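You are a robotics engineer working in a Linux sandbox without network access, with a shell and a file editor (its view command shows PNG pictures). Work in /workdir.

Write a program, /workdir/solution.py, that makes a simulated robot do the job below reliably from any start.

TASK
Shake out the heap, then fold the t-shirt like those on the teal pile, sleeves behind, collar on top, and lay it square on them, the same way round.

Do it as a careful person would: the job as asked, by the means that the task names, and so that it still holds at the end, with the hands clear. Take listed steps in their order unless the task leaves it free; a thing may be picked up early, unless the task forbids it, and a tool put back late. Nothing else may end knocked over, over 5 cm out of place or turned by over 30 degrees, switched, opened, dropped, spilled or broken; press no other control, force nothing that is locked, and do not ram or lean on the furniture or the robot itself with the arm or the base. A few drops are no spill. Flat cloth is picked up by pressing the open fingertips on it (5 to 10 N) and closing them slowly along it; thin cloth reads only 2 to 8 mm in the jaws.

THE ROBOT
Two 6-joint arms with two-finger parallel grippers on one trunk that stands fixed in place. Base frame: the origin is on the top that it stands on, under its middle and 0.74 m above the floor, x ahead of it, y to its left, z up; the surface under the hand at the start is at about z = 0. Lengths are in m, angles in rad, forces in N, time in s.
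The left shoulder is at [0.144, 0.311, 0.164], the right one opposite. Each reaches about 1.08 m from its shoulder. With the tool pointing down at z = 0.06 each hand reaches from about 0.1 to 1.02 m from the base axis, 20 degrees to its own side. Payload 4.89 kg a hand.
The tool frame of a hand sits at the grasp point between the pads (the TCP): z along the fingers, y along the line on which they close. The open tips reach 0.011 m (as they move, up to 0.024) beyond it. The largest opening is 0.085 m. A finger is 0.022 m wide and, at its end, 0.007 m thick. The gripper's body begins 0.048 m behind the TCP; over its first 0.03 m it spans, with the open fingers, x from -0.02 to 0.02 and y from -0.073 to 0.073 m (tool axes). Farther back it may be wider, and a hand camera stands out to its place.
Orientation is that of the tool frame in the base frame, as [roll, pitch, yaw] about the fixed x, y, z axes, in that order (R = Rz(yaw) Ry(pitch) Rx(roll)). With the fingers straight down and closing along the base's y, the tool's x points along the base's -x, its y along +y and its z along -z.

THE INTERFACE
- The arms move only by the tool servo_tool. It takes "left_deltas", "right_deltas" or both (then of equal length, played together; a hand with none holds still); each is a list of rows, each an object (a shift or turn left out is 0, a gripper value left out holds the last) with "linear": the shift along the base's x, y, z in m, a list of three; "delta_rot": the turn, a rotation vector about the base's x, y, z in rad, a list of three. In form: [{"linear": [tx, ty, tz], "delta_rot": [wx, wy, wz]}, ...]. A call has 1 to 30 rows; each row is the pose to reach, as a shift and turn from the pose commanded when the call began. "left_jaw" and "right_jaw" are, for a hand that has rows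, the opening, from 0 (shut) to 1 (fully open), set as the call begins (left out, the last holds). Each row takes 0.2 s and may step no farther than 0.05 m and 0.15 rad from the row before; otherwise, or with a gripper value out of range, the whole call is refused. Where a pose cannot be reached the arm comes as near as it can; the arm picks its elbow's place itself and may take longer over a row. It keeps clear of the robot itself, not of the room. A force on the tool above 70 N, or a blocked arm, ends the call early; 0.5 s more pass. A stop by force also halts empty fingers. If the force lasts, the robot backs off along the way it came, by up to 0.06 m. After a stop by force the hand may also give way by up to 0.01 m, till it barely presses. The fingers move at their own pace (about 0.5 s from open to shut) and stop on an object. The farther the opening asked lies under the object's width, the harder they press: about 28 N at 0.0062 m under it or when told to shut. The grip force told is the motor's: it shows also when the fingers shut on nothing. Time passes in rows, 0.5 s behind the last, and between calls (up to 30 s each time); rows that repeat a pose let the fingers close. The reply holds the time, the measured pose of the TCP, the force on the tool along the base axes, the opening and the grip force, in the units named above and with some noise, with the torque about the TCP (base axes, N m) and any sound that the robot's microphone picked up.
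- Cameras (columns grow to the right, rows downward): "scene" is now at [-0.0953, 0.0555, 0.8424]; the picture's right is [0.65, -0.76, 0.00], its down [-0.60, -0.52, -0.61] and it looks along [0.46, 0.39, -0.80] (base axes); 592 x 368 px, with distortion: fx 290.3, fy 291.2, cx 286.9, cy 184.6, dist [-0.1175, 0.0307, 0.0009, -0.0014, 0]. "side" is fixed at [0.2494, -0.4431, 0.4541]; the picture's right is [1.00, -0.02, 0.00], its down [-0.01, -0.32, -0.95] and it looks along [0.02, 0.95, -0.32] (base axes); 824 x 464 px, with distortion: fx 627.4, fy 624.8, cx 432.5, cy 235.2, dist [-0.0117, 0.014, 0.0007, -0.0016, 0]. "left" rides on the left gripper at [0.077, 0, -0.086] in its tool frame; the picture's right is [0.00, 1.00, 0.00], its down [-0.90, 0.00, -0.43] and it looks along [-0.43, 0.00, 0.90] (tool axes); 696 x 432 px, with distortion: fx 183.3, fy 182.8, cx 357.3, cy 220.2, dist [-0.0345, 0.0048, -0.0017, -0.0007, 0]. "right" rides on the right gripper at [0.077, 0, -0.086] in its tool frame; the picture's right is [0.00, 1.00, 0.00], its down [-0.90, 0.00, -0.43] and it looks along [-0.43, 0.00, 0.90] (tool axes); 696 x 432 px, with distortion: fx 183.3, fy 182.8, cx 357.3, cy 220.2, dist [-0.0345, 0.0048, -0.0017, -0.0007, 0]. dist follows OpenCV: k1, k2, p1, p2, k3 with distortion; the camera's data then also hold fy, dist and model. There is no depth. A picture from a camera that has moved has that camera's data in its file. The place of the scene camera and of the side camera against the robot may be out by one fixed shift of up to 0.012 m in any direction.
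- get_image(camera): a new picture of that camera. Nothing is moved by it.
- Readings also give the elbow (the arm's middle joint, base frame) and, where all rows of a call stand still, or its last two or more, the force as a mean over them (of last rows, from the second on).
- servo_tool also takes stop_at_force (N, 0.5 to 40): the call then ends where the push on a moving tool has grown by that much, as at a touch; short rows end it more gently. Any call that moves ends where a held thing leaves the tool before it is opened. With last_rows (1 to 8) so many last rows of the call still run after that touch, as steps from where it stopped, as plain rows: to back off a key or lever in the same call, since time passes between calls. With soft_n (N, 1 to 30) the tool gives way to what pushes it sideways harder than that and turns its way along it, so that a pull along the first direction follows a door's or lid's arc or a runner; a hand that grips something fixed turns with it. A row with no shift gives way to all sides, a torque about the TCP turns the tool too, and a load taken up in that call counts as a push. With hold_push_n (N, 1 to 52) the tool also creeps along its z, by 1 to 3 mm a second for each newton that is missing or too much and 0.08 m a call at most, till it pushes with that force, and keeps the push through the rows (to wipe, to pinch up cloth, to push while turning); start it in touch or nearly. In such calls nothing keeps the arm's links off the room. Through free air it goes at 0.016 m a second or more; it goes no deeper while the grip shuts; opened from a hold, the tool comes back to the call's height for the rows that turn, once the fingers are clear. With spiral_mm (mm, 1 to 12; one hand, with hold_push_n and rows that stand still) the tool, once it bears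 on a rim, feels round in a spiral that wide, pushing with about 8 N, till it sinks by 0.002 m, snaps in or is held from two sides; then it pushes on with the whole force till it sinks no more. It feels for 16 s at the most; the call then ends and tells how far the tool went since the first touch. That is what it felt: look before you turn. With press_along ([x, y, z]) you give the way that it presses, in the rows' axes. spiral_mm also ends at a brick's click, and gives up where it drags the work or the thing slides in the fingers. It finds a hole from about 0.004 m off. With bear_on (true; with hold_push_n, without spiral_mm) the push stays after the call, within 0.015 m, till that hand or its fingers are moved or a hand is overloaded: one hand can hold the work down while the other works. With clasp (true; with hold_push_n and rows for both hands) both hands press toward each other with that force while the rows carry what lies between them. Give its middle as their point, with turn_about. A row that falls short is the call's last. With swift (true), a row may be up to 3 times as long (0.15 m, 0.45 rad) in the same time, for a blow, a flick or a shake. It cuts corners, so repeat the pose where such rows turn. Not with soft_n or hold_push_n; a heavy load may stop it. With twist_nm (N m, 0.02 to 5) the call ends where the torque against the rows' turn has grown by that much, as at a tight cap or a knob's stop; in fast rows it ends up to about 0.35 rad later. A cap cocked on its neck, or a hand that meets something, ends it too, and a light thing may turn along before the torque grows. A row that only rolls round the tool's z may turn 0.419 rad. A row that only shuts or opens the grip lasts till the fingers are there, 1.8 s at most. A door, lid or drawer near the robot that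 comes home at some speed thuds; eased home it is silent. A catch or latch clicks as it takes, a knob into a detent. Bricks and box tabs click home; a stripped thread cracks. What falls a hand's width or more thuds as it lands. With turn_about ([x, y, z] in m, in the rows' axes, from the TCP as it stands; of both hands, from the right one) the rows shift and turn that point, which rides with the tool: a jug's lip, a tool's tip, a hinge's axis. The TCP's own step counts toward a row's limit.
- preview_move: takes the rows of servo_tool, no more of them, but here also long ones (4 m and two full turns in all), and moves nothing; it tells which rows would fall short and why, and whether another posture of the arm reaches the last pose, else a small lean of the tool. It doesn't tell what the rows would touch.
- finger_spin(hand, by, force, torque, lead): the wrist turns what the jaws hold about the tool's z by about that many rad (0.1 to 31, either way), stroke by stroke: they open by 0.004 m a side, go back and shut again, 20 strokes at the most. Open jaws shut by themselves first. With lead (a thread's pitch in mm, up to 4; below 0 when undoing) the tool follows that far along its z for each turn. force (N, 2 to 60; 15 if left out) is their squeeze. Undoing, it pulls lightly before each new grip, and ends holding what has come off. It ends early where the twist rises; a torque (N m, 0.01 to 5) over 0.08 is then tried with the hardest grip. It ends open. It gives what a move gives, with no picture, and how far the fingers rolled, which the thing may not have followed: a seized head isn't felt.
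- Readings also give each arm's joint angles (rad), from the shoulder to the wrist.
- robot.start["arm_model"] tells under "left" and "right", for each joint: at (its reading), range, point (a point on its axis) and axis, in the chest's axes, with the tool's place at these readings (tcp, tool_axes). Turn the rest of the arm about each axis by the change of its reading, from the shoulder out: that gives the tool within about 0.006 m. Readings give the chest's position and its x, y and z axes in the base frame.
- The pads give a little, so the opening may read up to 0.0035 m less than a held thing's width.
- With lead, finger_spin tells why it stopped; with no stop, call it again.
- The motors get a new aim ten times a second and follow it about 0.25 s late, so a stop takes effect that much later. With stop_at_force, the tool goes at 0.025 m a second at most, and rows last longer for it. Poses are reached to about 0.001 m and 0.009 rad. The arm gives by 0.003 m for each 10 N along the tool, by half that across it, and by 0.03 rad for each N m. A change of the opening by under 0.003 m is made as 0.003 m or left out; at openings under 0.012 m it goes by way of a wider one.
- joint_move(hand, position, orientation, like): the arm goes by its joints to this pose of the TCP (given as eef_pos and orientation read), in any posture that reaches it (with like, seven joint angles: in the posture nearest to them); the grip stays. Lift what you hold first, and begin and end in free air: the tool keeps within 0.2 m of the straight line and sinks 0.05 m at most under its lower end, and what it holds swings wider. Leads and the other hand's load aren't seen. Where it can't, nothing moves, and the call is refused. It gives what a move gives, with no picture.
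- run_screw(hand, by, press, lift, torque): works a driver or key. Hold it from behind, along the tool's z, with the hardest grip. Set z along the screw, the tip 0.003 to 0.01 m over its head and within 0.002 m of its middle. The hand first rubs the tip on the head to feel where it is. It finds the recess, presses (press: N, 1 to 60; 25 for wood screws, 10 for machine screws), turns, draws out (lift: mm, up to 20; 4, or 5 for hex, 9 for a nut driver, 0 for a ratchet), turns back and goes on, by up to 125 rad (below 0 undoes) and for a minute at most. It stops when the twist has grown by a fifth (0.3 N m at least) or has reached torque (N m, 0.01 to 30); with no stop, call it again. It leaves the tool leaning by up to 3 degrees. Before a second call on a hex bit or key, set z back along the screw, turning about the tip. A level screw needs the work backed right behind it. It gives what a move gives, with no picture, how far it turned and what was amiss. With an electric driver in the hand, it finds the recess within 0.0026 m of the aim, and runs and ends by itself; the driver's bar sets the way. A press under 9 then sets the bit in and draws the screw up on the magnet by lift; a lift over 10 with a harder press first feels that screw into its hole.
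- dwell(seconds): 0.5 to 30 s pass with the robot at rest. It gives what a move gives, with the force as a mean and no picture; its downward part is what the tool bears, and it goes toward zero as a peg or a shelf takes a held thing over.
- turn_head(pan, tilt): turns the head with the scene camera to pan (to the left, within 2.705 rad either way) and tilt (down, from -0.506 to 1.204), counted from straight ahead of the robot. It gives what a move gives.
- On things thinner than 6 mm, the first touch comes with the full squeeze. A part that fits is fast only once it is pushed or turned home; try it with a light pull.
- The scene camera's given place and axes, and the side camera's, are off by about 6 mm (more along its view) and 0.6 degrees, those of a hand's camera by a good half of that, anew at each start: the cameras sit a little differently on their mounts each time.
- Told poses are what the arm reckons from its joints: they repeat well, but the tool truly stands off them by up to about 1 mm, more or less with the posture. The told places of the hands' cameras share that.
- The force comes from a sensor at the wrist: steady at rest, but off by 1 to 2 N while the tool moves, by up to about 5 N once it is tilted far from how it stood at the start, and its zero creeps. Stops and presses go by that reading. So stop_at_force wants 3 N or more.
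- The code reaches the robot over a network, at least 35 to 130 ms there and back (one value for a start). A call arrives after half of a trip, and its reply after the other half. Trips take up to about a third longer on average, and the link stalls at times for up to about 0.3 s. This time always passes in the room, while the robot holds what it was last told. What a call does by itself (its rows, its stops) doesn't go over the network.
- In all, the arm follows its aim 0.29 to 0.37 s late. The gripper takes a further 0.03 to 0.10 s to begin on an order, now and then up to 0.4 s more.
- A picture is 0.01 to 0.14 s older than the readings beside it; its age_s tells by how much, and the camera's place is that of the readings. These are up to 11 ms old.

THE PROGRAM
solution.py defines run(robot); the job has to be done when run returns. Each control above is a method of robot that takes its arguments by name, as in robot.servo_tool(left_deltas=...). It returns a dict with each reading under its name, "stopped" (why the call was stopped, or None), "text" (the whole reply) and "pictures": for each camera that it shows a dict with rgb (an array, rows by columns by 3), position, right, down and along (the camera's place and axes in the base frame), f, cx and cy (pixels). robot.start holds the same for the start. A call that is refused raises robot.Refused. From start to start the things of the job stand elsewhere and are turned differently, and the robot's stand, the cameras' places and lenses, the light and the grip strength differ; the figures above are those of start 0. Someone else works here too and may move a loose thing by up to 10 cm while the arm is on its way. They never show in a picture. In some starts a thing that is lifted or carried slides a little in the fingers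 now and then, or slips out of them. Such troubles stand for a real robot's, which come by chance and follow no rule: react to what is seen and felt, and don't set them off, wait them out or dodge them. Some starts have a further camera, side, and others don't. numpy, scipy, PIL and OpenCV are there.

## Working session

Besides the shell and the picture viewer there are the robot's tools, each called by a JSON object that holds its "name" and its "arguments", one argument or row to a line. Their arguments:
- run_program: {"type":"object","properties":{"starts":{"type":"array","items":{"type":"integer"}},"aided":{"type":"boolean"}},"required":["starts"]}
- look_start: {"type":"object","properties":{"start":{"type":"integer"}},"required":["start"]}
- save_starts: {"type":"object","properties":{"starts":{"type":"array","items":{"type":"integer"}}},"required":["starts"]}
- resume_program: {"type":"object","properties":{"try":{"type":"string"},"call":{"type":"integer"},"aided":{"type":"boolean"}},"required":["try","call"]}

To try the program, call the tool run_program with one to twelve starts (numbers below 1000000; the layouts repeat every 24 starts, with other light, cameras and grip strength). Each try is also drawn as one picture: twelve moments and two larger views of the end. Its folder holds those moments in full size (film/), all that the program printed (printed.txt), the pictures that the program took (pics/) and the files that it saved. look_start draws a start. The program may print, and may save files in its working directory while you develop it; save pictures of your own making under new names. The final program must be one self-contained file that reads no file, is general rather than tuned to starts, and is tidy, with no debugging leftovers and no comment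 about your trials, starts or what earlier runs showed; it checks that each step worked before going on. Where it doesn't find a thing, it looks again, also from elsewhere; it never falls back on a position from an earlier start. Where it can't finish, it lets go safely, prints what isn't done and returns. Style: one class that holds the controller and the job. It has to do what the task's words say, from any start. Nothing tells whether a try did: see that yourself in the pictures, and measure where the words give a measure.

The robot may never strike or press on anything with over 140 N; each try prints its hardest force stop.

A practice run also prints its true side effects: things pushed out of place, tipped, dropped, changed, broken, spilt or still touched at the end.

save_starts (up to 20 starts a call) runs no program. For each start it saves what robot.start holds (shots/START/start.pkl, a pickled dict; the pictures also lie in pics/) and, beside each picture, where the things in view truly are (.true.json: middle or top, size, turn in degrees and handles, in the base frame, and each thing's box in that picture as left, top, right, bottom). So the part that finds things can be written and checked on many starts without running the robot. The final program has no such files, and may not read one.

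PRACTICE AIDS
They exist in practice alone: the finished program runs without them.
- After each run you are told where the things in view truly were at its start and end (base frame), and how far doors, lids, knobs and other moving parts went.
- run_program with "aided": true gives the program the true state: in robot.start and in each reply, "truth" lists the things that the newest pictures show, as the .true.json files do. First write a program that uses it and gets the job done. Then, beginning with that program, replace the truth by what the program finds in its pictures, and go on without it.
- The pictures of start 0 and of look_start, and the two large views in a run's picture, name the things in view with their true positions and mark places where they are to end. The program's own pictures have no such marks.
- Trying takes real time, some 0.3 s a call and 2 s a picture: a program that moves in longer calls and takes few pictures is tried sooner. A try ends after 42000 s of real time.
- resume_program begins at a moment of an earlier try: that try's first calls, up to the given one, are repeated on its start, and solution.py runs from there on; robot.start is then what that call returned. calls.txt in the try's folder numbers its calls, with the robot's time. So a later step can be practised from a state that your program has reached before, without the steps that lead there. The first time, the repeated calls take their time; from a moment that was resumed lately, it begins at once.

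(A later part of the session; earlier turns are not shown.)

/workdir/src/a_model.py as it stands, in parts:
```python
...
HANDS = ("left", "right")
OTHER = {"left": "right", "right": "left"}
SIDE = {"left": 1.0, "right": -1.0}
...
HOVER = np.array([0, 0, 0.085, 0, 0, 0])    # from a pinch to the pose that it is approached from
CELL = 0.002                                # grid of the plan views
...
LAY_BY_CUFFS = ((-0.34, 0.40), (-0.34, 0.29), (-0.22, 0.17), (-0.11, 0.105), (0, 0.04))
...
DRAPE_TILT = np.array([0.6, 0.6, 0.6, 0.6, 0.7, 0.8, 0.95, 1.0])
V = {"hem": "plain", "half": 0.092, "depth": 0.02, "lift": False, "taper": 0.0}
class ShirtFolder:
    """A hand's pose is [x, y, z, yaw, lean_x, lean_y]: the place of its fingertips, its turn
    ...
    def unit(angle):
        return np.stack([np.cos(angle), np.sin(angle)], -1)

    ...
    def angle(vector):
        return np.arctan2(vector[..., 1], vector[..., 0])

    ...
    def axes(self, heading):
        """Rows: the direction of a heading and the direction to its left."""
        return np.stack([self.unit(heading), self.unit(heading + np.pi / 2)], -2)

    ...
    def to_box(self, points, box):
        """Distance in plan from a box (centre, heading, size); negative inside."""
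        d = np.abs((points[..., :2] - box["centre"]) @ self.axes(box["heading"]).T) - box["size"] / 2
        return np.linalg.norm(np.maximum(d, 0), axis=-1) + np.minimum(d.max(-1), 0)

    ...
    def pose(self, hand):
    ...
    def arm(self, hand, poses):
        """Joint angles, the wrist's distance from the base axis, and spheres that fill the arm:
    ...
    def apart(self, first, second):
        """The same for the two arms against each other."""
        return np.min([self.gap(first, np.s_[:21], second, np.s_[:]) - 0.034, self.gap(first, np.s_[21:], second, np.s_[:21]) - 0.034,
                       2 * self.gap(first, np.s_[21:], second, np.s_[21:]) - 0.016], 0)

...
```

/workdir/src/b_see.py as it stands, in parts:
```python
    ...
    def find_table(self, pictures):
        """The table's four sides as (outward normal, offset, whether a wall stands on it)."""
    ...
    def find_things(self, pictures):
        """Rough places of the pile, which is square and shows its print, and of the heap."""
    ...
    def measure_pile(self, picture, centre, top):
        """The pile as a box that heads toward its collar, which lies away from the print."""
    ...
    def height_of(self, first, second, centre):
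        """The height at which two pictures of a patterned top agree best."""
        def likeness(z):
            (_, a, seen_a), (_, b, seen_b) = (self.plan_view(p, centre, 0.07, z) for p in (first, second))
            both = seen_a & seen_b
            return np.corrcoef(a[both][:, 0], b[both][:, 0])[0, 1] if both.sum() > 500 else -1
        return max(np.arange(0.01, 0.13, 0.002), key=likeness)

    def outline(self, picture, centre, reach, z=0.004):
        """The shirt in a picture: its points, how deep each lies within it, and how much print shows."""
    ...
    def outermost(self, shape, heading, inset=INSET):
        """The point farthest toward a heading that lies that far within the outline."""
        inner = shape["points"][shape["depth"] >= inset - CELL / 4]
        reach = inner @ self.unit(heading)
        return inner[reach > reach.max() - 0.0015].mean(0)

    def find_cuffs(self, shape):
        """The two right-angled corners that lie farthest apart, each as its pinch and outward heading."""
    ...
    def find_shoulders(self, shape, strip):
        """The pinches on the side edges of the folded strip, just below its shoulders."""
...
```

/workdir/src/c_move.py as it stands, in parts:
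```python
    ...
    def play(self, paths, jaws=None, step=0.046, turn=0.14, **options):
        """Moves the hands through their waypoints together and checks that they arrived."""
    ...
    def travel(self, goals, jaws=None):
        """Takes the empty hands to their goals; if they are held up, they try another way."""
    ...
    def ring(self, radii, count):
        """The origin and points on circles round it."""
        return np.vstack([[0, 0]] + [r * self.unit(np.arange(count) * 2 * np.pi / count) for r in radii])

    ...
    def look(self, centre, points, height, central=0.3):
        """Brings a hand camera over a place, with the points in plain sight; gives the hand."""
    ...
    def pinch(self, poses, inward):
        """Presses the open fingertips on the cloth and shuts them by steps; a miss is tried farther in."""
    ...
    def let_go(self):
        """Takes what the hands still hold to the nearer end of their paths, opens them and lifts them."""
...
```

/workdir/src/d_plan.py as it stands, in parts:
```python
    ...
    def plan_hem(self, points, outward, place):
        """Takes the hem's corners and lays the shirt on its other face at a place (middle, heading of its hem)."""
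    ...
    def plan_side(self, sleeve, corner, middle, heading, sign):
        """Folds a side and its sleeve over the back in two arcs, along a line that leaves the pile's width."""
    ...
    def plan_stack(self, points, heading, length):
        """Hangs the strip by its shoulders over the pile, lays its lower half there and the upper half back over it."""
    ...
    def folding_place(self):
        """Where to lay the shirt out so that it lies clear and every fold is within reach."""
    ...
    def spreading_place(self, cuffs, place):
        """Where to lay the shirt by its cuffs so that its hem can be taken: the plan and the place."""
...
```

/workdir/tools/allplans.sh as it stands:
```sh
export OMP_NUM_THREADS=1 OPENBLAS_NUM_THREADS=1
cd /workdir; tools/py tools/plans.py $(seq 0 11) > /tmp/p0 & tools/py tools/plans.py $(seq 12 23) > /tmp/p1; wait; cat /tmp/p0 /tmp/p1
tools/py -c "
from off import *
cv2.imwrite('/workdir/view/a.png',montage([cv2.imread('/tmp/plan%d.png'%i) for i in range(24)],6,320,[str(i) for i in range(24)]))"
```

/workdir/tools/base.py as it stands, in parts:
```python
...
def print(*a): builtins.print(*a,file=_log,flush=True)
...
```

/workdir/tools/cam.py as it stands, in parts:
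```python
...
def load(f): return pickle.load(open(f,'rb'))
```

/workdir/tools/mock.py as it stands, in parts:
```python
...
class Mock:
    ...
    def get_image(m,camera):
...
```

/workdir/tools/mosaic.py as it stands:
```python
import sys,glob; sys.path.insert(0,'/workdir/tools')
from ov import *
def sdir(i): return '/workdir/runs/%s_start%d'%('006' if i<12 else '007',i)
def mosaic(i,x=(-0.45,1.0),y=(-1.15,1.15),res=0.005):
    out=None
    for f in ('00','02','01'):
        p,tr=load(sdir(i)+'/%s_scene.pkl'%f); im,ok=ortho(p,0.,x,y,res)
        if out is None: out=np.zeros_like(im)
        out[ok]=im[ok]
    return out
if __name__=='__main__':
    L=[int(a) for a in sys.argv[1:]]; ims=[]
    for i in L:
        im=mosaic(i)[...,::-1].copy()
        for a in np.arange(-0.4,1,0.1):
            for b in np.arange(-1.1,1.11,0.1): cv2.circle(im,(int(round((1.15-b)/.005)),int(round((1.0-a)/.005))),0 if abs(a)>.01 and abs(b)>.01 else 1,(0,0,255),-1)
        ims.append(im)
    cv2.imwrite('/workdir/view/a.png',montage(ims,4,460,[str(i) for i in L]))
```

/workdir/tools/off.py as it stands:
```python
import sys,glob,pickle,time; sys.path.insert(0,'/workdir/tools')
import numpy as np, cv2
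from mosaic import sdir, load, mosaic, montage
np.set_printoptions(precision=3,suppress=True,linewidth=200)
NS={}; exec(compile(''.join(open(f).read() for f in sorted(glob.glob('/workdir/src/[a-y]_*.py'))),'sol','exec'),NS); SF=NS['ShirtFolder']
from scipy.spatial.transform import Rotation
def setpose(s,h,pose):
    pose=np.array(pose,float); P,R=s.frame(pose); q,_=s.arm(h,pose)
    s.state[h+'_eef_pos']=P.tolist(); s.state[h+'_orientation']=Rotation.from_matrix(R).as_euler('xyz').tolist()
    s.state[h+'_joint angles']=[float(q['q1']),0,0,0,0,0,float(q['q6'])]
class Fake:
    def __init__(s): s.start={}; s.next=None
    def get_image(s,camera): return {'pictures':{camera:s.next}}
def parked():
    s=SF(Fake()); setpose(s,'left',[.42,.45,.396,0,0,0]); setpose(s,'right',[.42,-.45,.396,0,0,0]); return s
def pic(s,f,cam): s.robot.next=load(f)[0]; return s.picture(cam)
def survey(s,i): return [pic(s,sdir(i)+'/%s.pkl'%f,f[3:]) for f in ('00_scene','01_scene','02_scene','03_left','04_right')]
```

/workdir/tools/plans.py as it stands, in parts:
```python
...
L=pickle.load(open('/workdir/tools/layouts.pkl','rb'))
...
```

```bash
cd /workdir && cat > src/e_job.py <<'EOF'

    # ---------------------------------------------------------------- the job

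    def look_round(self):
        """Pictures of the whole table from the head, with the arms out of the way."""
        self.travel({hand: np.array([0.42, 0.45 * SIDE[hand], 0.4, 0, 0, 0]) for hand in HANDS})
        pictures = []
        for pan in np.array([0.9, 0, -0.9]) * np.copysign(1, self.state["head pan, tilt"][0]):
            self.call("turn_head", pan=float(pan), tilt=1.1)
            pictures.append(self.picture("scene"))
        self.call("turn_head", pan=0.0, tilt=1.05)
        return pictures

    def survey(self):
        """Finds the table and the pile; gives the rough place of the heap."""
        pictures = self.look_round()
        self.table = self.find_table(pictures)
        things = self.find_things(pictures + [self.picture(hand) for hand in HANDS])
        if len(things) < 2:
            raise RuntimeError("the heap and the pile were not both found")
        self.find_pile(things[0])
        return things[1]

    def find_pile(self, centre):
        """Measures the pile from above; the first time also its height, from two pictures."""
        for height in (0.36, 0.46):
            hand = self.look(centre, centre + self.ring((0.08, 0.42 * height), 16), height)
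            picture = self.picture(hand)
            if self.pile:
                top = self.pile["top"]
            else:
                shifted = self.pose(hand) + np.c_[self.ring((0.08,), 8)[1:], np.zeros((8, 4))]
                slack, spheres = self.slack(hand, shifted)
                slack = np.minimum(slack, self.apart(spheres, self.arm(OTHER[hand], self.pose(OTHER[hand]))[1]))
                self.play({hand: [shifted[slack.argmax()]] * 2})
                top = self.height_of(picture, self.picture(hand), centre)
            pile = self.measure_pile(picture, centre, top)
            if pile:
                self.pile = pile
                return
        raise RuntimeError("the pile could not be made out")

    def see_shirt(self, centre, heading, size, height, z=0.004):
        """Looks down on the shirt, expected within a box of that size; again if a part is out of sight."""
        spots = np.array([(a, b) for a in np.linspace(-0.5, 0.5, 5) for b in np.linspace(-0.5, 0.5, 5) if abs(a * b) < 0.2])
        for attempt in range(3):
            hand = self.look(centre, centre + spots * size @ self.axes(heading), height + 0.03 * attempt, 0.15)
            shape = self.outline(self.picture(hand), centre, max(size) / 2 + 0.15, z)
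            if not shape:
                things = [thing for thing in self.find_things(self.look_round()) if self.to_box(thing, self.pile) > 0]
                centre = things[0] if things else centre
            elif shape["cut"] > 0.06 and not attempt:
                box = self.box_round(shape["points"])
                centre, heading, size = box["centre"], box["heading"], box["size"] + 0.08
            else:
                return shape
        raise RuntimeError("the shirt was not found")

    def take(self, plan, shape):
        """Pinches the cloth as a plan begins."""
        cost, paths = plan
        if cost > 80:
            raise RuntimeError("the cloth lies out of the hands' reach")
        middle = shape["points"].mean(0)
        self.travel({hand: path[0] for hand, path in paths.items()}, dict.fromkeys(HANDS, 0.7))
        self.paths = paths
        self.pinch({hand: path[1] for hand, path in paths.items()},
                   {hand: self.unit(self.angle(middle - path[1, :2])) for hand, path in paths.items()})

    def shake_out(self, shape, place):
        """Takes the heap by its cuffs, shakes it open and lays it down; gives where."""
        plan, spread = self.spreading_place(self.find_cuffs(shape), place)
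        self.take(plan, shape)
        hang = -2 - len(LAY_BY_CUFFS)
        self.carry(2, hang + 1)
        jerk = np.r_[0.04 * self.unit(spread[1]), -0.06, 0, 0, 0]
        self.play({hand: [path[hang] + k * jerk for k in (1, 1, 0, 0) * 3 + (0, 0)] for hand, path in self.paths.items()},
                  step=0.1, swift=True)
        self.carry(hang + 1, -2)
        self.release()
        return spread

    def turn_over(self, shape, outward, place):
        """Takes the shirt by its hem and lays it flat on its other face."""
        for _ in range(2):
            points = np.array([self.outermost(shape, outward + sign * np.pi / 4) for sign in (1, -1)])
            outward = self.angle(points[0] - points[1]) - np.pi / 2
        self.take(self.plan_hem(points, outward, place), shape)
        self.carry(2, -2)
        if V["hem"] == "slide":
            for path in self.paths.values():
                path[-2] = path[-3] + np.r_[0.045 * self.unit(place[1]), -0.004, 0, 0, 0]
                path[-1] = path[-2] + HOVER
        self.release()

    def spread_out(self, heap, place):
        """Shakes and turns the shirt until it lies flat on its front; gives its outline and its hem's heading."""
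        shape, expected = self.see_shirt(heap, 0.0, (0.32, 0.32), 0.42), 0.0
        for _ in range(5):
            heading, likeness = self.find_hem(shape, expected)
            if likeness < 0.8:
                centre, heading = self.shake_out(shape, place)
                shape, expected = self.see_shirt(centre, heading, (0.42, 0.48), 0.46), heading + np.pi
            elif likeness < 0.88 or shape["print"] > 0.001 or np.ptp(shape["points"] @ self.unit(heading)) < 0.38:
                self.turn_over(shape, heading, place)
                shape, expected = self.see_shirt(*place, (0.5, 0.56), 0.5), place[1]
            else:
                return shape, heading
        raise RuntimeError("the shirt could not be laid flat")

    def fold_sides(self, shape, heading):
        """Folds both sides with their sleeves over the back; gives the strip's middle and heading."""
        middle, heading, _ = self.centre_line(shape, heading)
        for sign in (1, -1):
            if sign < 0:
                shape = self.see_shirt(middle - 0.08 * self.unit(heading + np.pi / 2), heading, (0.48, 0.4), 0.46)
            sleeve = self.outermost(shape, heading + sign * (np.pi / 2 + 0.25), 0.017)
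            corner = self.outermost(shape, heading + sign * np.pi / 4)
            self.take(self.plan_side(sleeve, corner, middle, heading, sign), shape)
            self.carry(2, -2)
            self.release()
        return middle, heading

    def stack(self, middle, heading):
        """Folds the strip in half onto the pile, collar over collar."""
        self.find_pile(self.pile["centre"])
        shape = self.see_shirt(middle, heading, (0.5, 0.26), 0.44, 0.008)
        strip = self.box_round(shape["points"], heading)
        self.take(self.plan_stack(self.find_shoulders(shape, strip), strip["heading"], strip["size"][0]), shape)
        hang = -2 - len(DRAPE_TILT)
        self.carry(2, hang + 1)
        self.call("dwell", seconds=1.0)
        self.carry(hang + 1, -2)
        self.release()

    def check(self):
        centre = self.pile["centre"]
        self.picture(self.look(centre, centre + self.ring((0.08, 0.16), 8), 0.38))

    def do_job(self):
        try:
            heap = self.survey()
            self.stack(*self.fold_sides(*self.spread_out(heap, self.folding_place())))
            self.check()
        except (RuntimeError, self.robot.Refused) as trouble:
            self.let_go()
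            print("Not done:", trouble)


def run(robot):
    ShirtFolder(robot).do_job()
EOF
cat > src/z_dev.py <<'EOF'


import os, pickle, time, traceback, builtins, copy
np.set_printoptions(precision=3, suppress=True, linewidth=200)
_log = None
def log(*a):
    global _log
    _log = _log or open('log.txt', 'a')
    builtins.print(*a, file=_log, flush=True)
class Enough(Exception): pass
class Dev(ShirtFolder):
    step = 'start'; count = 0; extra = True; last = None
    def call(self, name, **k):
        t = time.time(); r = super().call(name, **k); L = self.state
        n = max([len(v) for kk, v in k.items() if kk.endswith('deltas')] + [0])
        log('   ', name, n, 't', L['t'], 'real %.0f' % (time.time() - t), *[x for h in HANDS for x in (h[0].upper(), self.pose(h), L[h + '_ft_force'], L[h + '_grip_width'])], r.get('stopped') or '')
        return r
    def save(self, p, name):
        f = '%02d_%s_%s.pkl' % (self.count, self.step, name); p['pile'] = self.pile; pickle.dump((p, None), open(f, 'wb')); self.count += 1; return f
    def picture(self, cam):
        p = super().picture(cam); self.last = (p, self.save(p, 'look' if cam != 'scene' else 'scene')); return p
    def snap(self, name, cams):
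        for cam in cams:
            if self.extra and cam in self.robot.start['pictures']: self.save(self.robot.get_image(camera=cam)['pictures'][cam], name + cam[:2])
    def take(self, plan, shape):
        cost, paths = plan
        p, f = self.last; p['marks'] = [(k, path[i, :2]) for path in paths.values() for k, i in ((0, 1), (1, -3))]; pickle.dump((p, None), open(f, 'wb'))
        log('PLAN', self.step, 'cost %.1f' % cost, 'apart %.3f' % self.apart(*[self.arm(h, paths[h])[1] for h in HANDS]).min() if len(paths) == 2 else '')
        for h, p in paths.items(): log('PLAN  ', h, 'slack %.3f' % self.slack(h, p)[0].min(), p[1], p[-3], 'spin %.0f leans %.2f %.2f' % (np.degrees(p[-3, 3] - p[1, 3]), np.linalg.norm(p[1, 4:]), np.linalg.norm(p[-3, 4:])))
        super().take(plan, shape); log('PINCH', self.step, [self.state[h + '_grip_width'] for h in HANDS])
    def carry(self, first, last):
        if self.step == 'stack' and last == -2:
            self.snap('hang', ('side', 'scene') + HANDS); super().carry(first, -6); self.snap('mid', ('side', 'scene')); first = -6
        super().carry(first, last)
    def release(self):
        if self.step == 'stack': self.snap('down', ('side',) + HANDS)
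        super().release()
    def centre_line(self, *a):
        r = super().centre_line(*a); log('FLAT', r); return r
    def find_hem(self, shape, *a):
        r = super().find_hem(shape, *a); log('HEM', np.array(r), 'print %.4f cut %.2f area %.3f length %.3f' % (shape['print'], shape['cut'], len(shape['points']) * CELL ** 2, np.ptp(shape['points'] @ self.unit(r[0])))); return r
    def box_round(self, *a):
        r = super().box_round(*a)
        if self.step != 'survey': log('BOX', self.step, r)
        return r
def _stage(name):
    f = getattr(ShirtFolder, name)
    def g(self, *a, **k):
        if self.state['t'] > LIMIT.get(name, 1e9): raise Enough(name)
        old = self.step; self.step = name; log('STEP', name, self.state['t'], a if len(str(a)) < 300 else '')
        try: r = f(self, *a, **k)
        except RuntimeError as e: log('FAIL', name, self.state['t'], e); raise
        finally: self.step = old
        log('DONE', name, self.state['t'], r if len(str(r)) < 300 else '', self.pile if name in ('survey', 'stack') else ''); return r
    setattr(Dev, name, g)
for _n in ('survey', 'spread_out', 'shake_out', 'turn_over', 'fold_sides', 'stack', 'check', 'let_go'): _stage(_n)
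def run(robot):
    n = int(os.getcwd().split('start')[-1]); variant(n)
    try: Dev(robot).do_job()
    except Exception: log(traceback.format_exc()); print(traceback.format_exc())
EOF
cat > src/zz_var.py <<'EOF'
STARTS = [2, 10, 11, 12, 17, 20, 0, 1, 3, 13, 22, 5]
LIMIT = {'shake_out': 70, 'turn_over': 105}
def variant(n):
    i = STARTS.index(n) if n in STARTS else 0
    V.update(hem=('plain', 'slide', 'across')[i % 3], half=(0.092, 0.086)[i % 2], depth=(0.017, 0.028)[i // 2 % 2], lift=i % 4 in (0, 3), taper=(0.0, 0.006)[i % 2])
    log('VARIANT', V)
EOF
time bash tools/allplans.sh
```

```text
0 [0.4  0.06] 15 tot 10.0 [0.8, 0.5, 0.9, 7.6] rough 0.2 rank 2 |  [0.4  0.04] 30 [2.0, 0.8] rough 0.1 rank 2 4s
1 [0.42 0.02] 15 tot 6.6 [1.1, 0.3, 1.1, 4.0] rough 0.1 rank 4 |  [0.38 0.02] 30 [1.7, 1.1] rough 0.1 rank 3 4s
2 [0.4  0.02] 7 tot 7.0 [0.4, 0.0, 0.0, 6.2] rough 0.4 rank 7 |  [0.48 0.  ] 7 [0.5, 0.1] rough 0.1 rank 0 4s
3 [ 0.34 -0.22] -165 tot 20.9 [2.3, 4.5, 3.0, 8.9] rough 2.2 rank 7 |  [ 0.32 -0.2 ] -143 [0.8, 2.4] rough 0.4 rank 1 3s
4 [0.42 0.06] 15 tot 8.6 [0.2, 0.2, 0.3, 7.7] rough 0.2 rank 7 |  [0.42 0.  ] 22 [3.5, 0.2] rough 0.2 rank 1 4s
5 [ 0.48 -0.3 ] -98 tot 11.0 [1.6, 0.5, 1.1, 5.9] rough 1.9 rank 3 |  [ 0.5 -0.3] -113 [1.3, 1.4] rough 0.1 rank 0 6s
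6 [0.38 0.  ] -0 tot 7.8 [0.1, 0.3, 0.2, 6.9] rough 0.3 rank 6 |  [0.48 0.  ] -0 [3.2, 0.1] rough 0.0 rank 0 3s
7 [0.34 0.06] 15 tot 30.8 [1.6, 1.7, 1.0, 26.3] rough 0.2 rank 2 |  [0.32 0.06] 30 [1.6, 1.6] rough 0.4 rank 3 4s
8 [0.36 0.1 ] 22 tot 8.2 [0.3, 1.7, 0.4, 5.5] rough 0.3 rank 2 |  [0.36 0.06] 37 [2.1, 0.2] rough 0.2 rank 1 4s
9 [ 0.32 -0.22] -75 tot 17.2 [3.2, 0.8, 3.3, 5.3] rough 4.6 rank 7 |  [ 0.22 -0.16] -105 [8.3, 2.7] rough 0.5 rank 4 4s
10 [0.46 0.  ] -0 tot 6.9 [0.4, 0.5, 0.5, 5.4] rough 0.1 rank 1 |  [0.5 0. ] -0 [0.9, 0.4] rough 0.0 rank 0 4s
11 [0.44 0.04] -0 tot 3.4 [0.1, 0.2, 0.3, 2.5] rough 0.3 rank 7 |  [0.5 0. ] -0 [1.2, 0.1] rough -0.0 rank 0 3s
12 [0.44 0.02] 22 tot 5.3 [0.6, 0.2, 0.6, 3.8] rough 0.1 rank 6 |  [0.4  0.02] 30 [0.5, 0.6] rough 0.0 rank 2 3s
13 [ 0.32 -0.18] 165 tot 13.4 [2.2, 3.0, 0.7, 6.0] rough 1.5 rank 1 |  [ 0.36 -0.28] -172 [0.9, 2.1] rough 1.2 rank 0 3s
14 [ 0.4  -0.02] -15 tot 18.8 [0.9, 0.9, 0.2, 16.6] rough 0.2 rank 3 |  [ 0.38 -0.02] -30 [2.2, 0.9] rough 0.1 rank 3 4s
15 [ 0.52 -0.28] -98 tot 6.9 [1.0, 0.8, 0.6, 3.4] rough 1.1 rank 2 |  [ 0.52 -0.24] -120 [0.7, 0.8] rough 0.3 rank 4 5s
16 [ 0.32 -0.18] 165 tot 36.6 [2.2, 3.1, 0.8, 29.0] rough 1.5 rank 2 |  [ 0.34 -0.26] -165 [2.4, 2.2] rough 1.3 rank 0 4s
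17 [0.46 0.  ] -0 tot 5.7 [0.3, 0.5, 0.5, 4.3] rough 0.1 rank 0 |  [0.5 0. ] -0 [0.7, 0.4] rough -0.0 rank 0 4s
18 [0.38 0.  ] -0 tot 7.4 [0.1, 0.3, 0.2, 6.4] rough 0.4 rank 5 |  [0.48 0.  ] -0 [2.3, 0.1] rough 0.0 rank 0 3s
19 [ 0.38 -0.02] -15 tot 12.7 [0.7, 0.7, 0.4, 10.6] rough 0.3 rank 6 |  [0.46 0.  ] -8 [3.3, 0.7] rough 0.1 rank 1 3s
20 [0.38 0.02] -60 tot 6.9 [0.1, 0.1, 0.2, 6.3] rough 0.2 rank 5 |  [0.38 0.1 ] -53 [1.9, 0.1] rough 0.0 rank 3 3s
21 [ 0.26 -0.18] 165 tot 21.7 [3.7, 2.6, 1.3, 11.6] rough 2.5 rank 5 |  [ 0.36 -0.24] -172 [1.8, 3.5] rough 1.3 rank 2 4s
22 [ 0.34 -0.16] 165 tot 14.4 [1.6, 2.8, 4.1, 4.8] rough 1.1 rank 1 |  [ 0.34 -0.2 ] -150 [1.7, 1.7] rough 1.2 rank 4 4s
23 [ 0.34 -0.26] -68 tot 14.6 [2.7, 0.8, 3.3, 4.1] rough 3.7 rank 4 |  [ 0.36 -0.22] -90 [8.5, 1.7] rough 0.3 rank 0 4s
real	0m46.023s
user	1m27.302s
sys	0m2.984s
```

```bash
cd /workdir && cat > tools/stackplan.py <<'EOF'
from off import *
L=pickle.load(open('/workdir/tools/layouts.pkl','rb'))
for i in map(int,sys.argv[1:]):
    s=parked(); s.table=L[i]['table']; s.pile=L[i]['pile']
    c,h=s.folding_place(); sh=c+np.array([[-.165,.066],[-.165,-.066]])@s.axes(h)
    cost,P=s.plan_stack(sh,h,0.41); print('==',i,'cost %.1f'%cost,'pile',s.pile['centre'],'%.0f'%np.degrees(s.pile['heading']))
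    sl={k:s.slack(k,p) for k,p in P.items()}; ap=s.apart(sl['left'][1],sl['right'][1]); u=s.unit(s.pile['heading'])
    for j in range(len(ap)): print(j,P['left'][j],'%.3f'%sl['left'][0][j],P['right'][j],'%.3f'%sl['right'][0][j],'ap %.3f'%ap[j],'tilt %.2f %.2f'%(P['left'][j,4:]@u,P['right'][j,4:]@u))
EOF
tools/py tools/stackplan.py 7 14 16 13 0
```

```text
== 7 cost 26.3 pile [ 0.001 -0.2  ] 14
0 [ 0.164  0.081  0.087  0.262 -0.16   0.113] 0.047 [ 0.198 -0.046  0.088  0.262 -0.203 -0.21 ] 0.049 ap 0.023 tilt -0.13 -0.25
1 [ 0.164  0.081  0.002  0.262 -0.16   0.113] 0.019 [ 0.198 -0.046  0.003  0.262 -0.203 -0.21 ] 0.024 ap 0.023 tilt -0.13 -0.25
2 [ 0.202  0.091  0.12   0.262 -0.091  0.235] 0.048 [ 0.236 -0.036  0.12   0.262  0.046 -0.197] 0.090 ap 0.039 tilt -0.03 -0.00
3 [0.289 0.115 0.28  0.262 0.199 0.312] 0.094 [ 0.323 -0.013  0.28   0.262  0.135 -0.119] 0.112 ap 0.033 tilt 0.27 0.10
4 [0.357 0.133 0.4   0.262 0.489 0.39 ] 0.076 [ 0.391  0.005  0.4    0.262  0.425 -0.041] 0.054 ap 0.032 tilt 0.57 0.40
5 [0.376 0.138 0.467 0.262 0.489 0.39 ] 0.056 [ 0.41   0.01   0.467  0.262  0.425 -0.041] 0.035 ap 0.032 tilt 0.57 0.40
6 [0.288 0.073 0.467 0.258 0.49  0.388] 0.079 [ 0.322 -0.056  0.467  0.258  0.425 -0.043] 0.106 ap 0.033 tilt 0.57 0.40
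7 [0.201 0.007 0.467 0.253 0.491 0.387] 0.072 [ 0.234 -0.123  0.467  0.253  0.425 -0.045] 0.108 ap 0.034 tilt 0.57 0.40
8 [ 0.113 -0.058  0.467  0.249  0.351  0.444] 0.075 [ 0.146 -0.189  0.467  0.249  0.283  0.095] 0.102 ap 0.023 tilt 0.45 0.30
9 [ 0.013 -0.127  0.467  0.245  0.546  0.711] 0.048 [ 0.046 -0.259  0.467  0.245  0.321  0.297] 0.004 ap 0.021 tilt 0.70 0.38
10 [ 0.007 -0.128  0.407  0.245  0.546  0.971] 0.030 [ 0.04  -0.26   0.407  0.245  0.138  0.481] 0.036 ap 0.010 tilt 0.76 0.25
11 [-0.022 -0.136  0.367  0.245  0.546  0.971] -0.003 [ 0.011 -0.267  0.367  0.245  0.138  0.481] 0.027 ap 0.010 tilt 0.76 0.25
12 [-0.165 -0.171  0.232  0.245  0.843  0.588] -0.005 [-0.132 -0.303  0.232  0.245  0.138  0.481] 0.037 ap -0.004 tilt 0.96 0.25
13 [-0.106 -0.157  0.222  0.245  1.593  0.315] -0.003 [-0.073 -0.289  0.222  0.245  0.044  0.696] 0.027 ap 0.002 tilt 1.62 0.21
14 [-0.054 -0.144  0.192  0.245  1.69   0.34 ] 0.009 [-0.021 -0.276  0.192  0.245  0.141  0.72 ] 0.020 ap 0.000 tilt 1.72 0.31
15 [-0.012 -0.133  0.137  0.245  0.885  0.796] 0.010 [ 0.021 -0.265  0.137  0.245  0.477  0.566] 0.004 ap -0.005 tilt 1.05 0.60
16 [ 0.022 -0.124  0.062  0.245  0.514  0.388] 0.012 [ 0.055 -0.256  0.062  0.245  1.007  0.517] 0.009 ap 0.007 tilt 0.59 1.10
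17 [ 0.042 -0.11   0.094  0.245  0.514  0.388] 0.022 [ 0.088 -0.24   0.079  0.245  1.007  0.517] 0.035 ap 0.015 tilt 0.59 1.10
18 [ 0.042 -0.11   0.179  0.245  0.514  0.388] 0.048 [ 0.088 -0.24   0.164  0.245  1.007  0.517] 0.021 ap 0.015 tilt 0.59 1.10
== 14 cost 16.6 pile [ 0.022 -0.203] -6
0 [ 0.258  0.086  0.088 -0.262 -0.203  0.21 ] 0.042 [ 0.224 -0.041  0.091  2.88  -0.522 -0.015] 0.066 ap 0.024 tilt -0.22 -0.52
1 [ 0.258  0.086  0.003 -0.262 -0.203  0.21 ] 0.021 [ 0.224 -0.041  0.006  2.88  -0.522 -0.015] 0.028 ap 0.024 tilt -0.22 -0.52
2 [ 0.296  0.076  0.12  -0.262  0.046  0.197] 0.092 [ 0.262 -0.051  0.12   2.88  -0.232 -0.093] 0.081 ap 0.029 tilt 0.02 -0.22
3 [ 0.383  0.053  0.28  -0.262  0.277  0.26 ] 0.096 [ 0.349 -0.075  0.28   2.88   0.058 -0.171] 0.112 ap 0.040 tilt 0.25 0.08
4 [ 0.451  0.035  0.4   -0.262  0.425  0.241] 0.051 [ 0.417 -0.093  0.4    2.88   0.348 -0.248] 0.069 ap 0.040 tilt 0.40 0.37
5 [ 0.47   0.03   0.467 -0.262  0.425  0.241] 0.032 [ 0.436 -0.098  0.467  2.88   0.348 -0.248] 0.065 ap 0.040 tilt 0.40 0.37
6 [ 0.37  -0.013  0.467 -0.224  0.565  0.199] 0.066 [ 0.341 -0.142  0.467  2.918  0.357 -0.235] 0.049 ap 0.039 tilt 0.54 0.38
7 [ 0.271 -0.055  0.467 -0.186  0.562  0.215] 0.081 [ 0.246 -0.187  0.467  2.955  0.224 -0.08 ] 0.064 ap 0.029 tilt 0.54 0.23
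8 [ 0.171 -0.097  0.467 -0.148  0.559  0.231] 0.074 [ 0.151 -0.231  0.467  2.993  0.076  0.089] 0.079 ap 0.019 tilt 0.53 0.07
9 [ 0.062 -0.139  0.467 -0.111  0.91   0.38 ] 0.037 [ 0.047 -0.274  0.467  3.031  0.099  0.265] 0.012 ap 0.023 tilt 0.86 0.07
10 [ 0.057 -0.138  0.407 -0.111  0.91   0.38 ] 0.037 [ 0.042 -0.273  0.407  3.031  0.099  0.265] 0.012 ap 0.023 tilt 0.86 0.07
11 [ 0.027 -0.135  0.367 -0.111  0.91   0.38 ] 0.035 [ 0.012 -0.27   0.367  3.031  0.099  0.265] 0.014 ap 0.023 tilt 0.86 0.07
12 [-0.12  -0.119  0.232 -0.111  1.033  0.083] 0.012 [-0.135 -0.254  0.232  3.031  0.099  0.265] 0.083 ap 0.014 tilt 1.02 0.07
13 [-0.07  -0.124  0.222 -0.111  1.009  0.369] 0.011 [-0.085 -0.259  0.222  3.031  0.198  0.254] 0.032 ap 0.022 tilt 0.96 0.17
14 [-0.02  -0.13   0.192 -0.111  1.109  0.358] 0.021 [-0.035 -0.265  0.192  3.031  0.107  0.434] 0.020 ap 0.013 tilt 1.06 0.06
15 [ 0.03  -0.135  0.137 -0.111  0.961  0.464] 0.027 [ 0.015 -0.27   0.137  3.031  0.256  0.418] -0.010 ap 0.003 tilt 0.90 0.21
16 [ 0.069 -0.14   0.062 -0.111  0.53   0.519] 0.039 [ 0.054 -0.275  0.062  3.031  0.977  0.42 ] 0.000 ap 0.003 tilt 0.47 0.92
17 [ 0.088 -0.121  0.091 -0.111  0.53   0.519] 0.048 [ 0.086 -0.261  0.081  3.031  0.977  0.42 ] 0.022 ap 0.015 tilt 0.47 0.92
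18 [ 0.081 -0.114  0.175 -0.111  0.339  0.71 ] 0.030 [ 0.085 -0.253  0.162  3.031  0.977  0.69 ] 0.019 ap 0.016 tilt 0.26 0.90
== 16 cost 29.0 pile [0.364 0.174] 166
0 [ 0.496 -0.159  0.091 -0.262  0.522  0.015] 0.078 [ 0.462 -0.286  0.085  2.88   0.103 -0.1  ] 0.010 ap 0.017 tilt -0.50 -0.12
1 [ 0.496 -0.159  0.006 -0.262  0.522  0.015] 0.054 [ 0.462 -0.286 -0.     2.88   0.103 -0.1  ] 0.010 ap 0.017 tilt -0.50 -0.12
2 [ 0.458 -0.149  0.12  -0.262  0.232  0.093] 0.108 [ 0.424 -0.276  0.12   2.88   0.013 -0.055] 0.021 ap 0.012 tilt -0.20 -0.03
3 [ 0.371 -0.125  0.28  -0.262 -0.058  0.171] 0.122 [ 0.337 -0.253  0.28   2.88   0.285 -0.119] 0.022 ap 0.018 tilt 0.10 -0.30
4 [ 0.303 -0.107  0.4   -0.262 -0.348  0.248] 0.077 [ 0.269 -0.235  0.4    2.88   0.255 -0.041] 0.013 ap 0.022 tilt 0.40 -0.26
5 [ 0.284 -0.102  0.467 -0.262 -0.348  0.248] 0.073 [ 0.25  -0.23   0.467  2.88   0.255 -0.041] 0.023 ap 0.022 tilt 0.40 -0.26
6 [ 0.302  0.015  0.467 -0.254 -0.208  0.104] 0.052 [ 0.269 -0.114  0.467  2.888 -0.005 -0.045] 0.019 ap 0.005 tilt 0.23 -0.01
7 [ 0.321  0.133  0.467 -0.246 -0.054 -0.054] 0.048 [ 0.288  0.002  0.467  2.895 -0.128 -0.345] 0.024 ap 0.019 tilt 0.04 0.04
8 [ 0.357  0.246  0.467 -0.239 -0.067 -0.193] 0.041 [ 0.324  0.114  0.467  2.903 -0.618 -0.424] 0.057 ap 0.026 tilt 0.02 0.50
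9 [ 0.361  0.245  0.407 -0.239 -0.067 -0.193] 0.027 [ 0.329  0.113  0.407  2.903 -0.618 -0.424] 0.059 ap 0.026 tilt 0.02 0.50
10 [ 0.391  0.238  0.367 -0.239 -0.067 -0.193] 0.046 [ 0.358  0.106  0.367  2.903 -0.618 -0.424] 0.069 ap 0.026 tilt 0.02 0.50
11 [ 0.537  0.202  0.232 -0.239 -0.251 -0.009] 0.124 [ 0.505  0.07   0.232  2.903 -0.321 -0.301] 0.124 ap 0.020 tilt 0.24 0.24
12 [ 0.485  0.215  0.222 -0.239 -0.645 -0.109] 0.070 [ 0.453  0.083  0.222  2.903 -0.235 -0.461] 0.106 ap 0.022 tilt 0.60 0.12
13 [ 0.438  0.226  0.192 -0.239 -0.742 -0.345] 0.062 [ 0.406  0.094  0.192  2.903 -0.141 -0.628] 0.086 ap 0.009 tilt 0.64 -0.01
14 [ 0.386  0.239  0.137 -0.239 -0.888 -0.58 ] 0.029 [ 0.354  0.107  0.137  2.903 -0.287 -0.593] 0.106 ap -0.013 tilt 0.73 0.14
15 [ 0.35   0.248  0.062 -0.239 -0.936 -0.568] 0.004 [ 0.318  0.116  0.062  2.903 -0.335 -0.581] 0.056 ap -0.011 tilt 0.78 0.19
16 [ 0.32   0.229  0.08  -0.239 -0.936 -0.568] 0.017 [ 0.306  0.094  0.093  2.903 -0.335 -0.581] 0.080 ap 0.004 tilt 0.78 0.19
17 [ 0.32   0.229  0.165 -0.239 -0.936 -0.568] 0.021 [ 0.306  0.094  0.178  2.903 -0.335 -0.581] 0.097 ap 0.004 tilt 0.78 0.19
== 13 cost 6.0 pile [0.41  0.179] 177
0 [ 0.496 -0.159  0.091 -0.262  0.522  0.015] 0.078 [ 0.462 -0.286  0.093 -0.262  0.565 -0.307] 0.109 ap 0.022 tilt -0.52 -0.58
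1 [ 0.496 -0.159  0.006 -0.262  0.522  0.015] 0.054 [ 0.462 -0.286  0.008 -0.262  0.565 -0.307] 0.049 ap 0.022 tilt -0.52 -0.58
2 [ 0.458 -0.149  0.12  -0.262  0.232  0.093] 0.108 [ 0.424 -0.276  0.12  -0.262  0.354 -0.197] 0.114 ap 0.018 tilt -0.23 -0.37
3 [ 0.371 -0.125  0.28  -0.262 -0.058  0.171] 0.122 [ 0.337 -0.253  0.28  -0.262  0.285 -0.119] 0.066 ap 0.018 tilt 0.07 -0.29
4 [ 0.303 -0.107  0.4   -0.262 -0.348  0.248] 0.075 [ 0.269 -0.235  0.4   -0.262  0.255 -0.041] 0.015 ap 0.022 tilt 0.36 -0.26
5 [ 0.284 -0.102  0.467 -0.262 -0.348  0.248] 0.071 [ 0.25  -0.23   0.467 -0.262  0.255 -0.041] 0.024 ap 0.022 tilt 0.36 -0.26
6 [ 0.314  0.015  0.467 -0.194 -0.222  0.083] 0.056 [ 0.288 -0.115  0.467 -0.194 -0.001 -0.07 ] 0.027 ap 0.007 tilt 0.23 -0.00
7 [ 0.343  0.133  0.467 -0.126 -0.081 -0.098] 0.062 [ 0.326 -0.001  0.467 -0.126 -0.119 -0.395] 0.038 ap 0.018 tilt 0.08 0.10
8 [ 0.379  0.249  0.467 -0.059 -0.109 -0.296] 0.053 [ 0.371  0.113  0.467 -0.059 -0.608 -0.535] 0.064 ap 0.015 tilt 0.09 0.58
9 [ 0.384  0.249  0.407 -0.059 -0.109 -0.296] 0.041 [ 0.376  0.113  0.407 -0.059 -0.608 -0.535] 0.070 ap 0.015 tilt 0.09 0.58
10 [ 0.414  0.247  0.367 -0.059 -0.109 -0.296] 0.061 [ 0.406  0.111  0.367 -0.059 -0.608 -0.535] 0.089 ap 0.015 tilt 0.09 0.58
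11 [ 0.561  0.238  0.232 -0.059 -0.293 -0.112] 0.114 [ 0.553  0.102  0.232 -0.059 -0.608 -0.535] 0.121 ap 0.031 tilt 0.29 0.58
12 [ 0.508  0.241  0.222 -0.059 -0.393 -0.106] 0.101 [ 0.5    0.106  0.222 -0.059 -0.708 -0.529] 0.126 ap 0.031 tilt 0.39 0.68
13 [ 0.454  0.245  0.192 -0.059 -0.493 -0.1  ] 0.048 [ 0.446  0.109  0.192 -0.059 -0.807 -0.523] 0.110 ap 0.030 tilt 0.49 0.78
14 [ 0.404  0.247  0.137 -0.059 -0.643 -0.091] 0.020 [ 0.396  0.112  0.137 -0.059 -0.957 -0.514] 0.062 ap 0.030 tilt 0.64 0.93
15 [ 0.369  0.25   0.062 -0.059 -0.509 -0.272] 0.019 [ 0.361  0.114  0.062 -0.059 -1.007 -0.511] 0.010 ap 0.013 tilt 0.49 0.98
16 [ 0.35   0.239  0.096 -0.059 -0.509 -0.272] 0.026 [ 0.329  0.097  0.079 -0.059 -1.007 -0.511] 0.003 ap 0.028 tilt 0.49 0.98
17 [ 0.357  0.232  0.181 -0.059 -0.318 -0.463] 0.037 [ 0.329  0.097  0.164 -0.059 -1.007 -0.511] 0.052 ap 0.014 tilt 0.29 0.98
== 0 cost 7.6 pile [ 0.038 -0.202] -3
0 [ 0.224  0.081  0.09   0.262 -0.401  0.048] 0.048 [ 0.258 -0.046  0.091  3.403 -0.444 -0.274] 0.035 ap 0.022 tilt -0.40 -0.43
1 [ 0.224  0.081  0.005  0.262 -0.401  0.048] 0.028 [ 0.258 -0.046  0.006  3.403 -0.444 -0.274] 0.021 ap 0.022 tilt -0.40 -0.43
2 [ 0.262  0.091  0.12   0.262 -0.091  0.235] 0.059 [ 0.296 -0.036  0.12   3.403 -0.154 -0.197] 0.057 ap 0.034 tilt -0.10 -0.14
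3 [0.349 0.115 0.28  0.262 0.199 0.312] 0.095 [ 0.383 -0.013  0.28   3.403  0.135 -0.119] 0.028 ap 0.033 tilt 0.18 0.14
4 [0.417 0.133 0.4   0.262 0.489 0.39 ] 0.075 [ 0.451  0.005  0.4    3.403  0.225 -0.041] 0.021 ap 0.030 tilt 0.47 0.23
5 [0.436 0.138 0.467 0.262 0.489 0.39 ] 0.055 [ 0.47   0.01   0.467  3.403  0.225 -0.041] 0.020 ap 0.030 tilt 0.47 0.23
6 [0.348 0.07  0.467 0.182 0.508 0.362] 0.082 [ 0.372 -0.061  0.467  3.324  0.279  0.066] 0.038 ap 0.017 tilt 0.49 0.28
7 [0.259 0.001 0.467 0.103 0.524 0.332] 0.077 [ 0.273 -0.132  0.467  3.245  0.272  0.033] 0.044 ap 0.020 tilt 0.50 0.27
8 [ 0.171 -0.067  0.467  0.024  0.693  0.456] 0.053 [ 0.175 -0.202  0.467  3.165  0.106  0.157] 0.088 ap 0.028 tilt 0.67 0.10
9 [ 0.077 -0.136  0.467 -0.055  0.904  0.413] 0.036 [ 0.07  -0.272  0.467  3.086  0.11   0.298] 0.020 ap 0.019 tilt 0.88 0.09
10 [ 0.072 -0.136  0.407 -0.055  0.904  0.413] 0.036 [ 0.065 -0.272  0.407  3.086  0.11   0.298] 0.019 ap 0.019 tilt 0.88 0.09
11 [ 0.042 -0.134  0.367 -0.055  0.904  0.413] 0.034 [ 0.035 -0.27   0.367  3.086  0.11   0.298] 0.017 ap 0.019 tilt 0.88 0.09
12 [-0.106 -0.126  0.232 -0.055  1.027  0.116] 0.019 [-0.113 -0.262  0.232  3.086  0.11   0.298] 0.061 ap 0.005 tilt 1.02 0.09
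13 [-0.055 -0.129  0.222 -0.055  1.004  0.408] 0.023 [-0.062 -0.265  0.222  3.086  0.21   0.292] 0.017 ap 0.018 tilt 0.98 0.19
14 [-0.005 -0.132  0.192 -0.055  1.104  0.402] 0.020 [-0.012 -0.268  0.192  3.086  0.119  0.478] 0.018 ap 0.007 tilt 1.08 0.09
15 [ 0.05  -0.135  0.137 -0.055  1.254  0.394] 0.021 [ 0.043 -0.271  0.137  3.086  0.268  0.469] -0.000 ap 0.006 tilt 1.23 0.24
16 [ 0.086 -0.137  0.062 -0.055  1.007  0.514] 0.025 [ 0.079 -0.273  0.062  3.086  0.99   0.215] 0.005 ap 0.012 tilt 0.98 0.98
17 [ 0.119 -0.12   0.079 -0.055  1.007  0.514] 0.029 [ 0.112 -0.265  0.083  3.086  0.99   0.215] 0.024 ap 0.021 tilt 0.98 0.98
18 [ 0.117 -0.114  0.159 -0.055  1.007  0.774] 0.011 [ 0.111 -0.257  0.165  3.086  0.99   0.475] 0.022 ap 0.010 tilt 0.96 0.96
```

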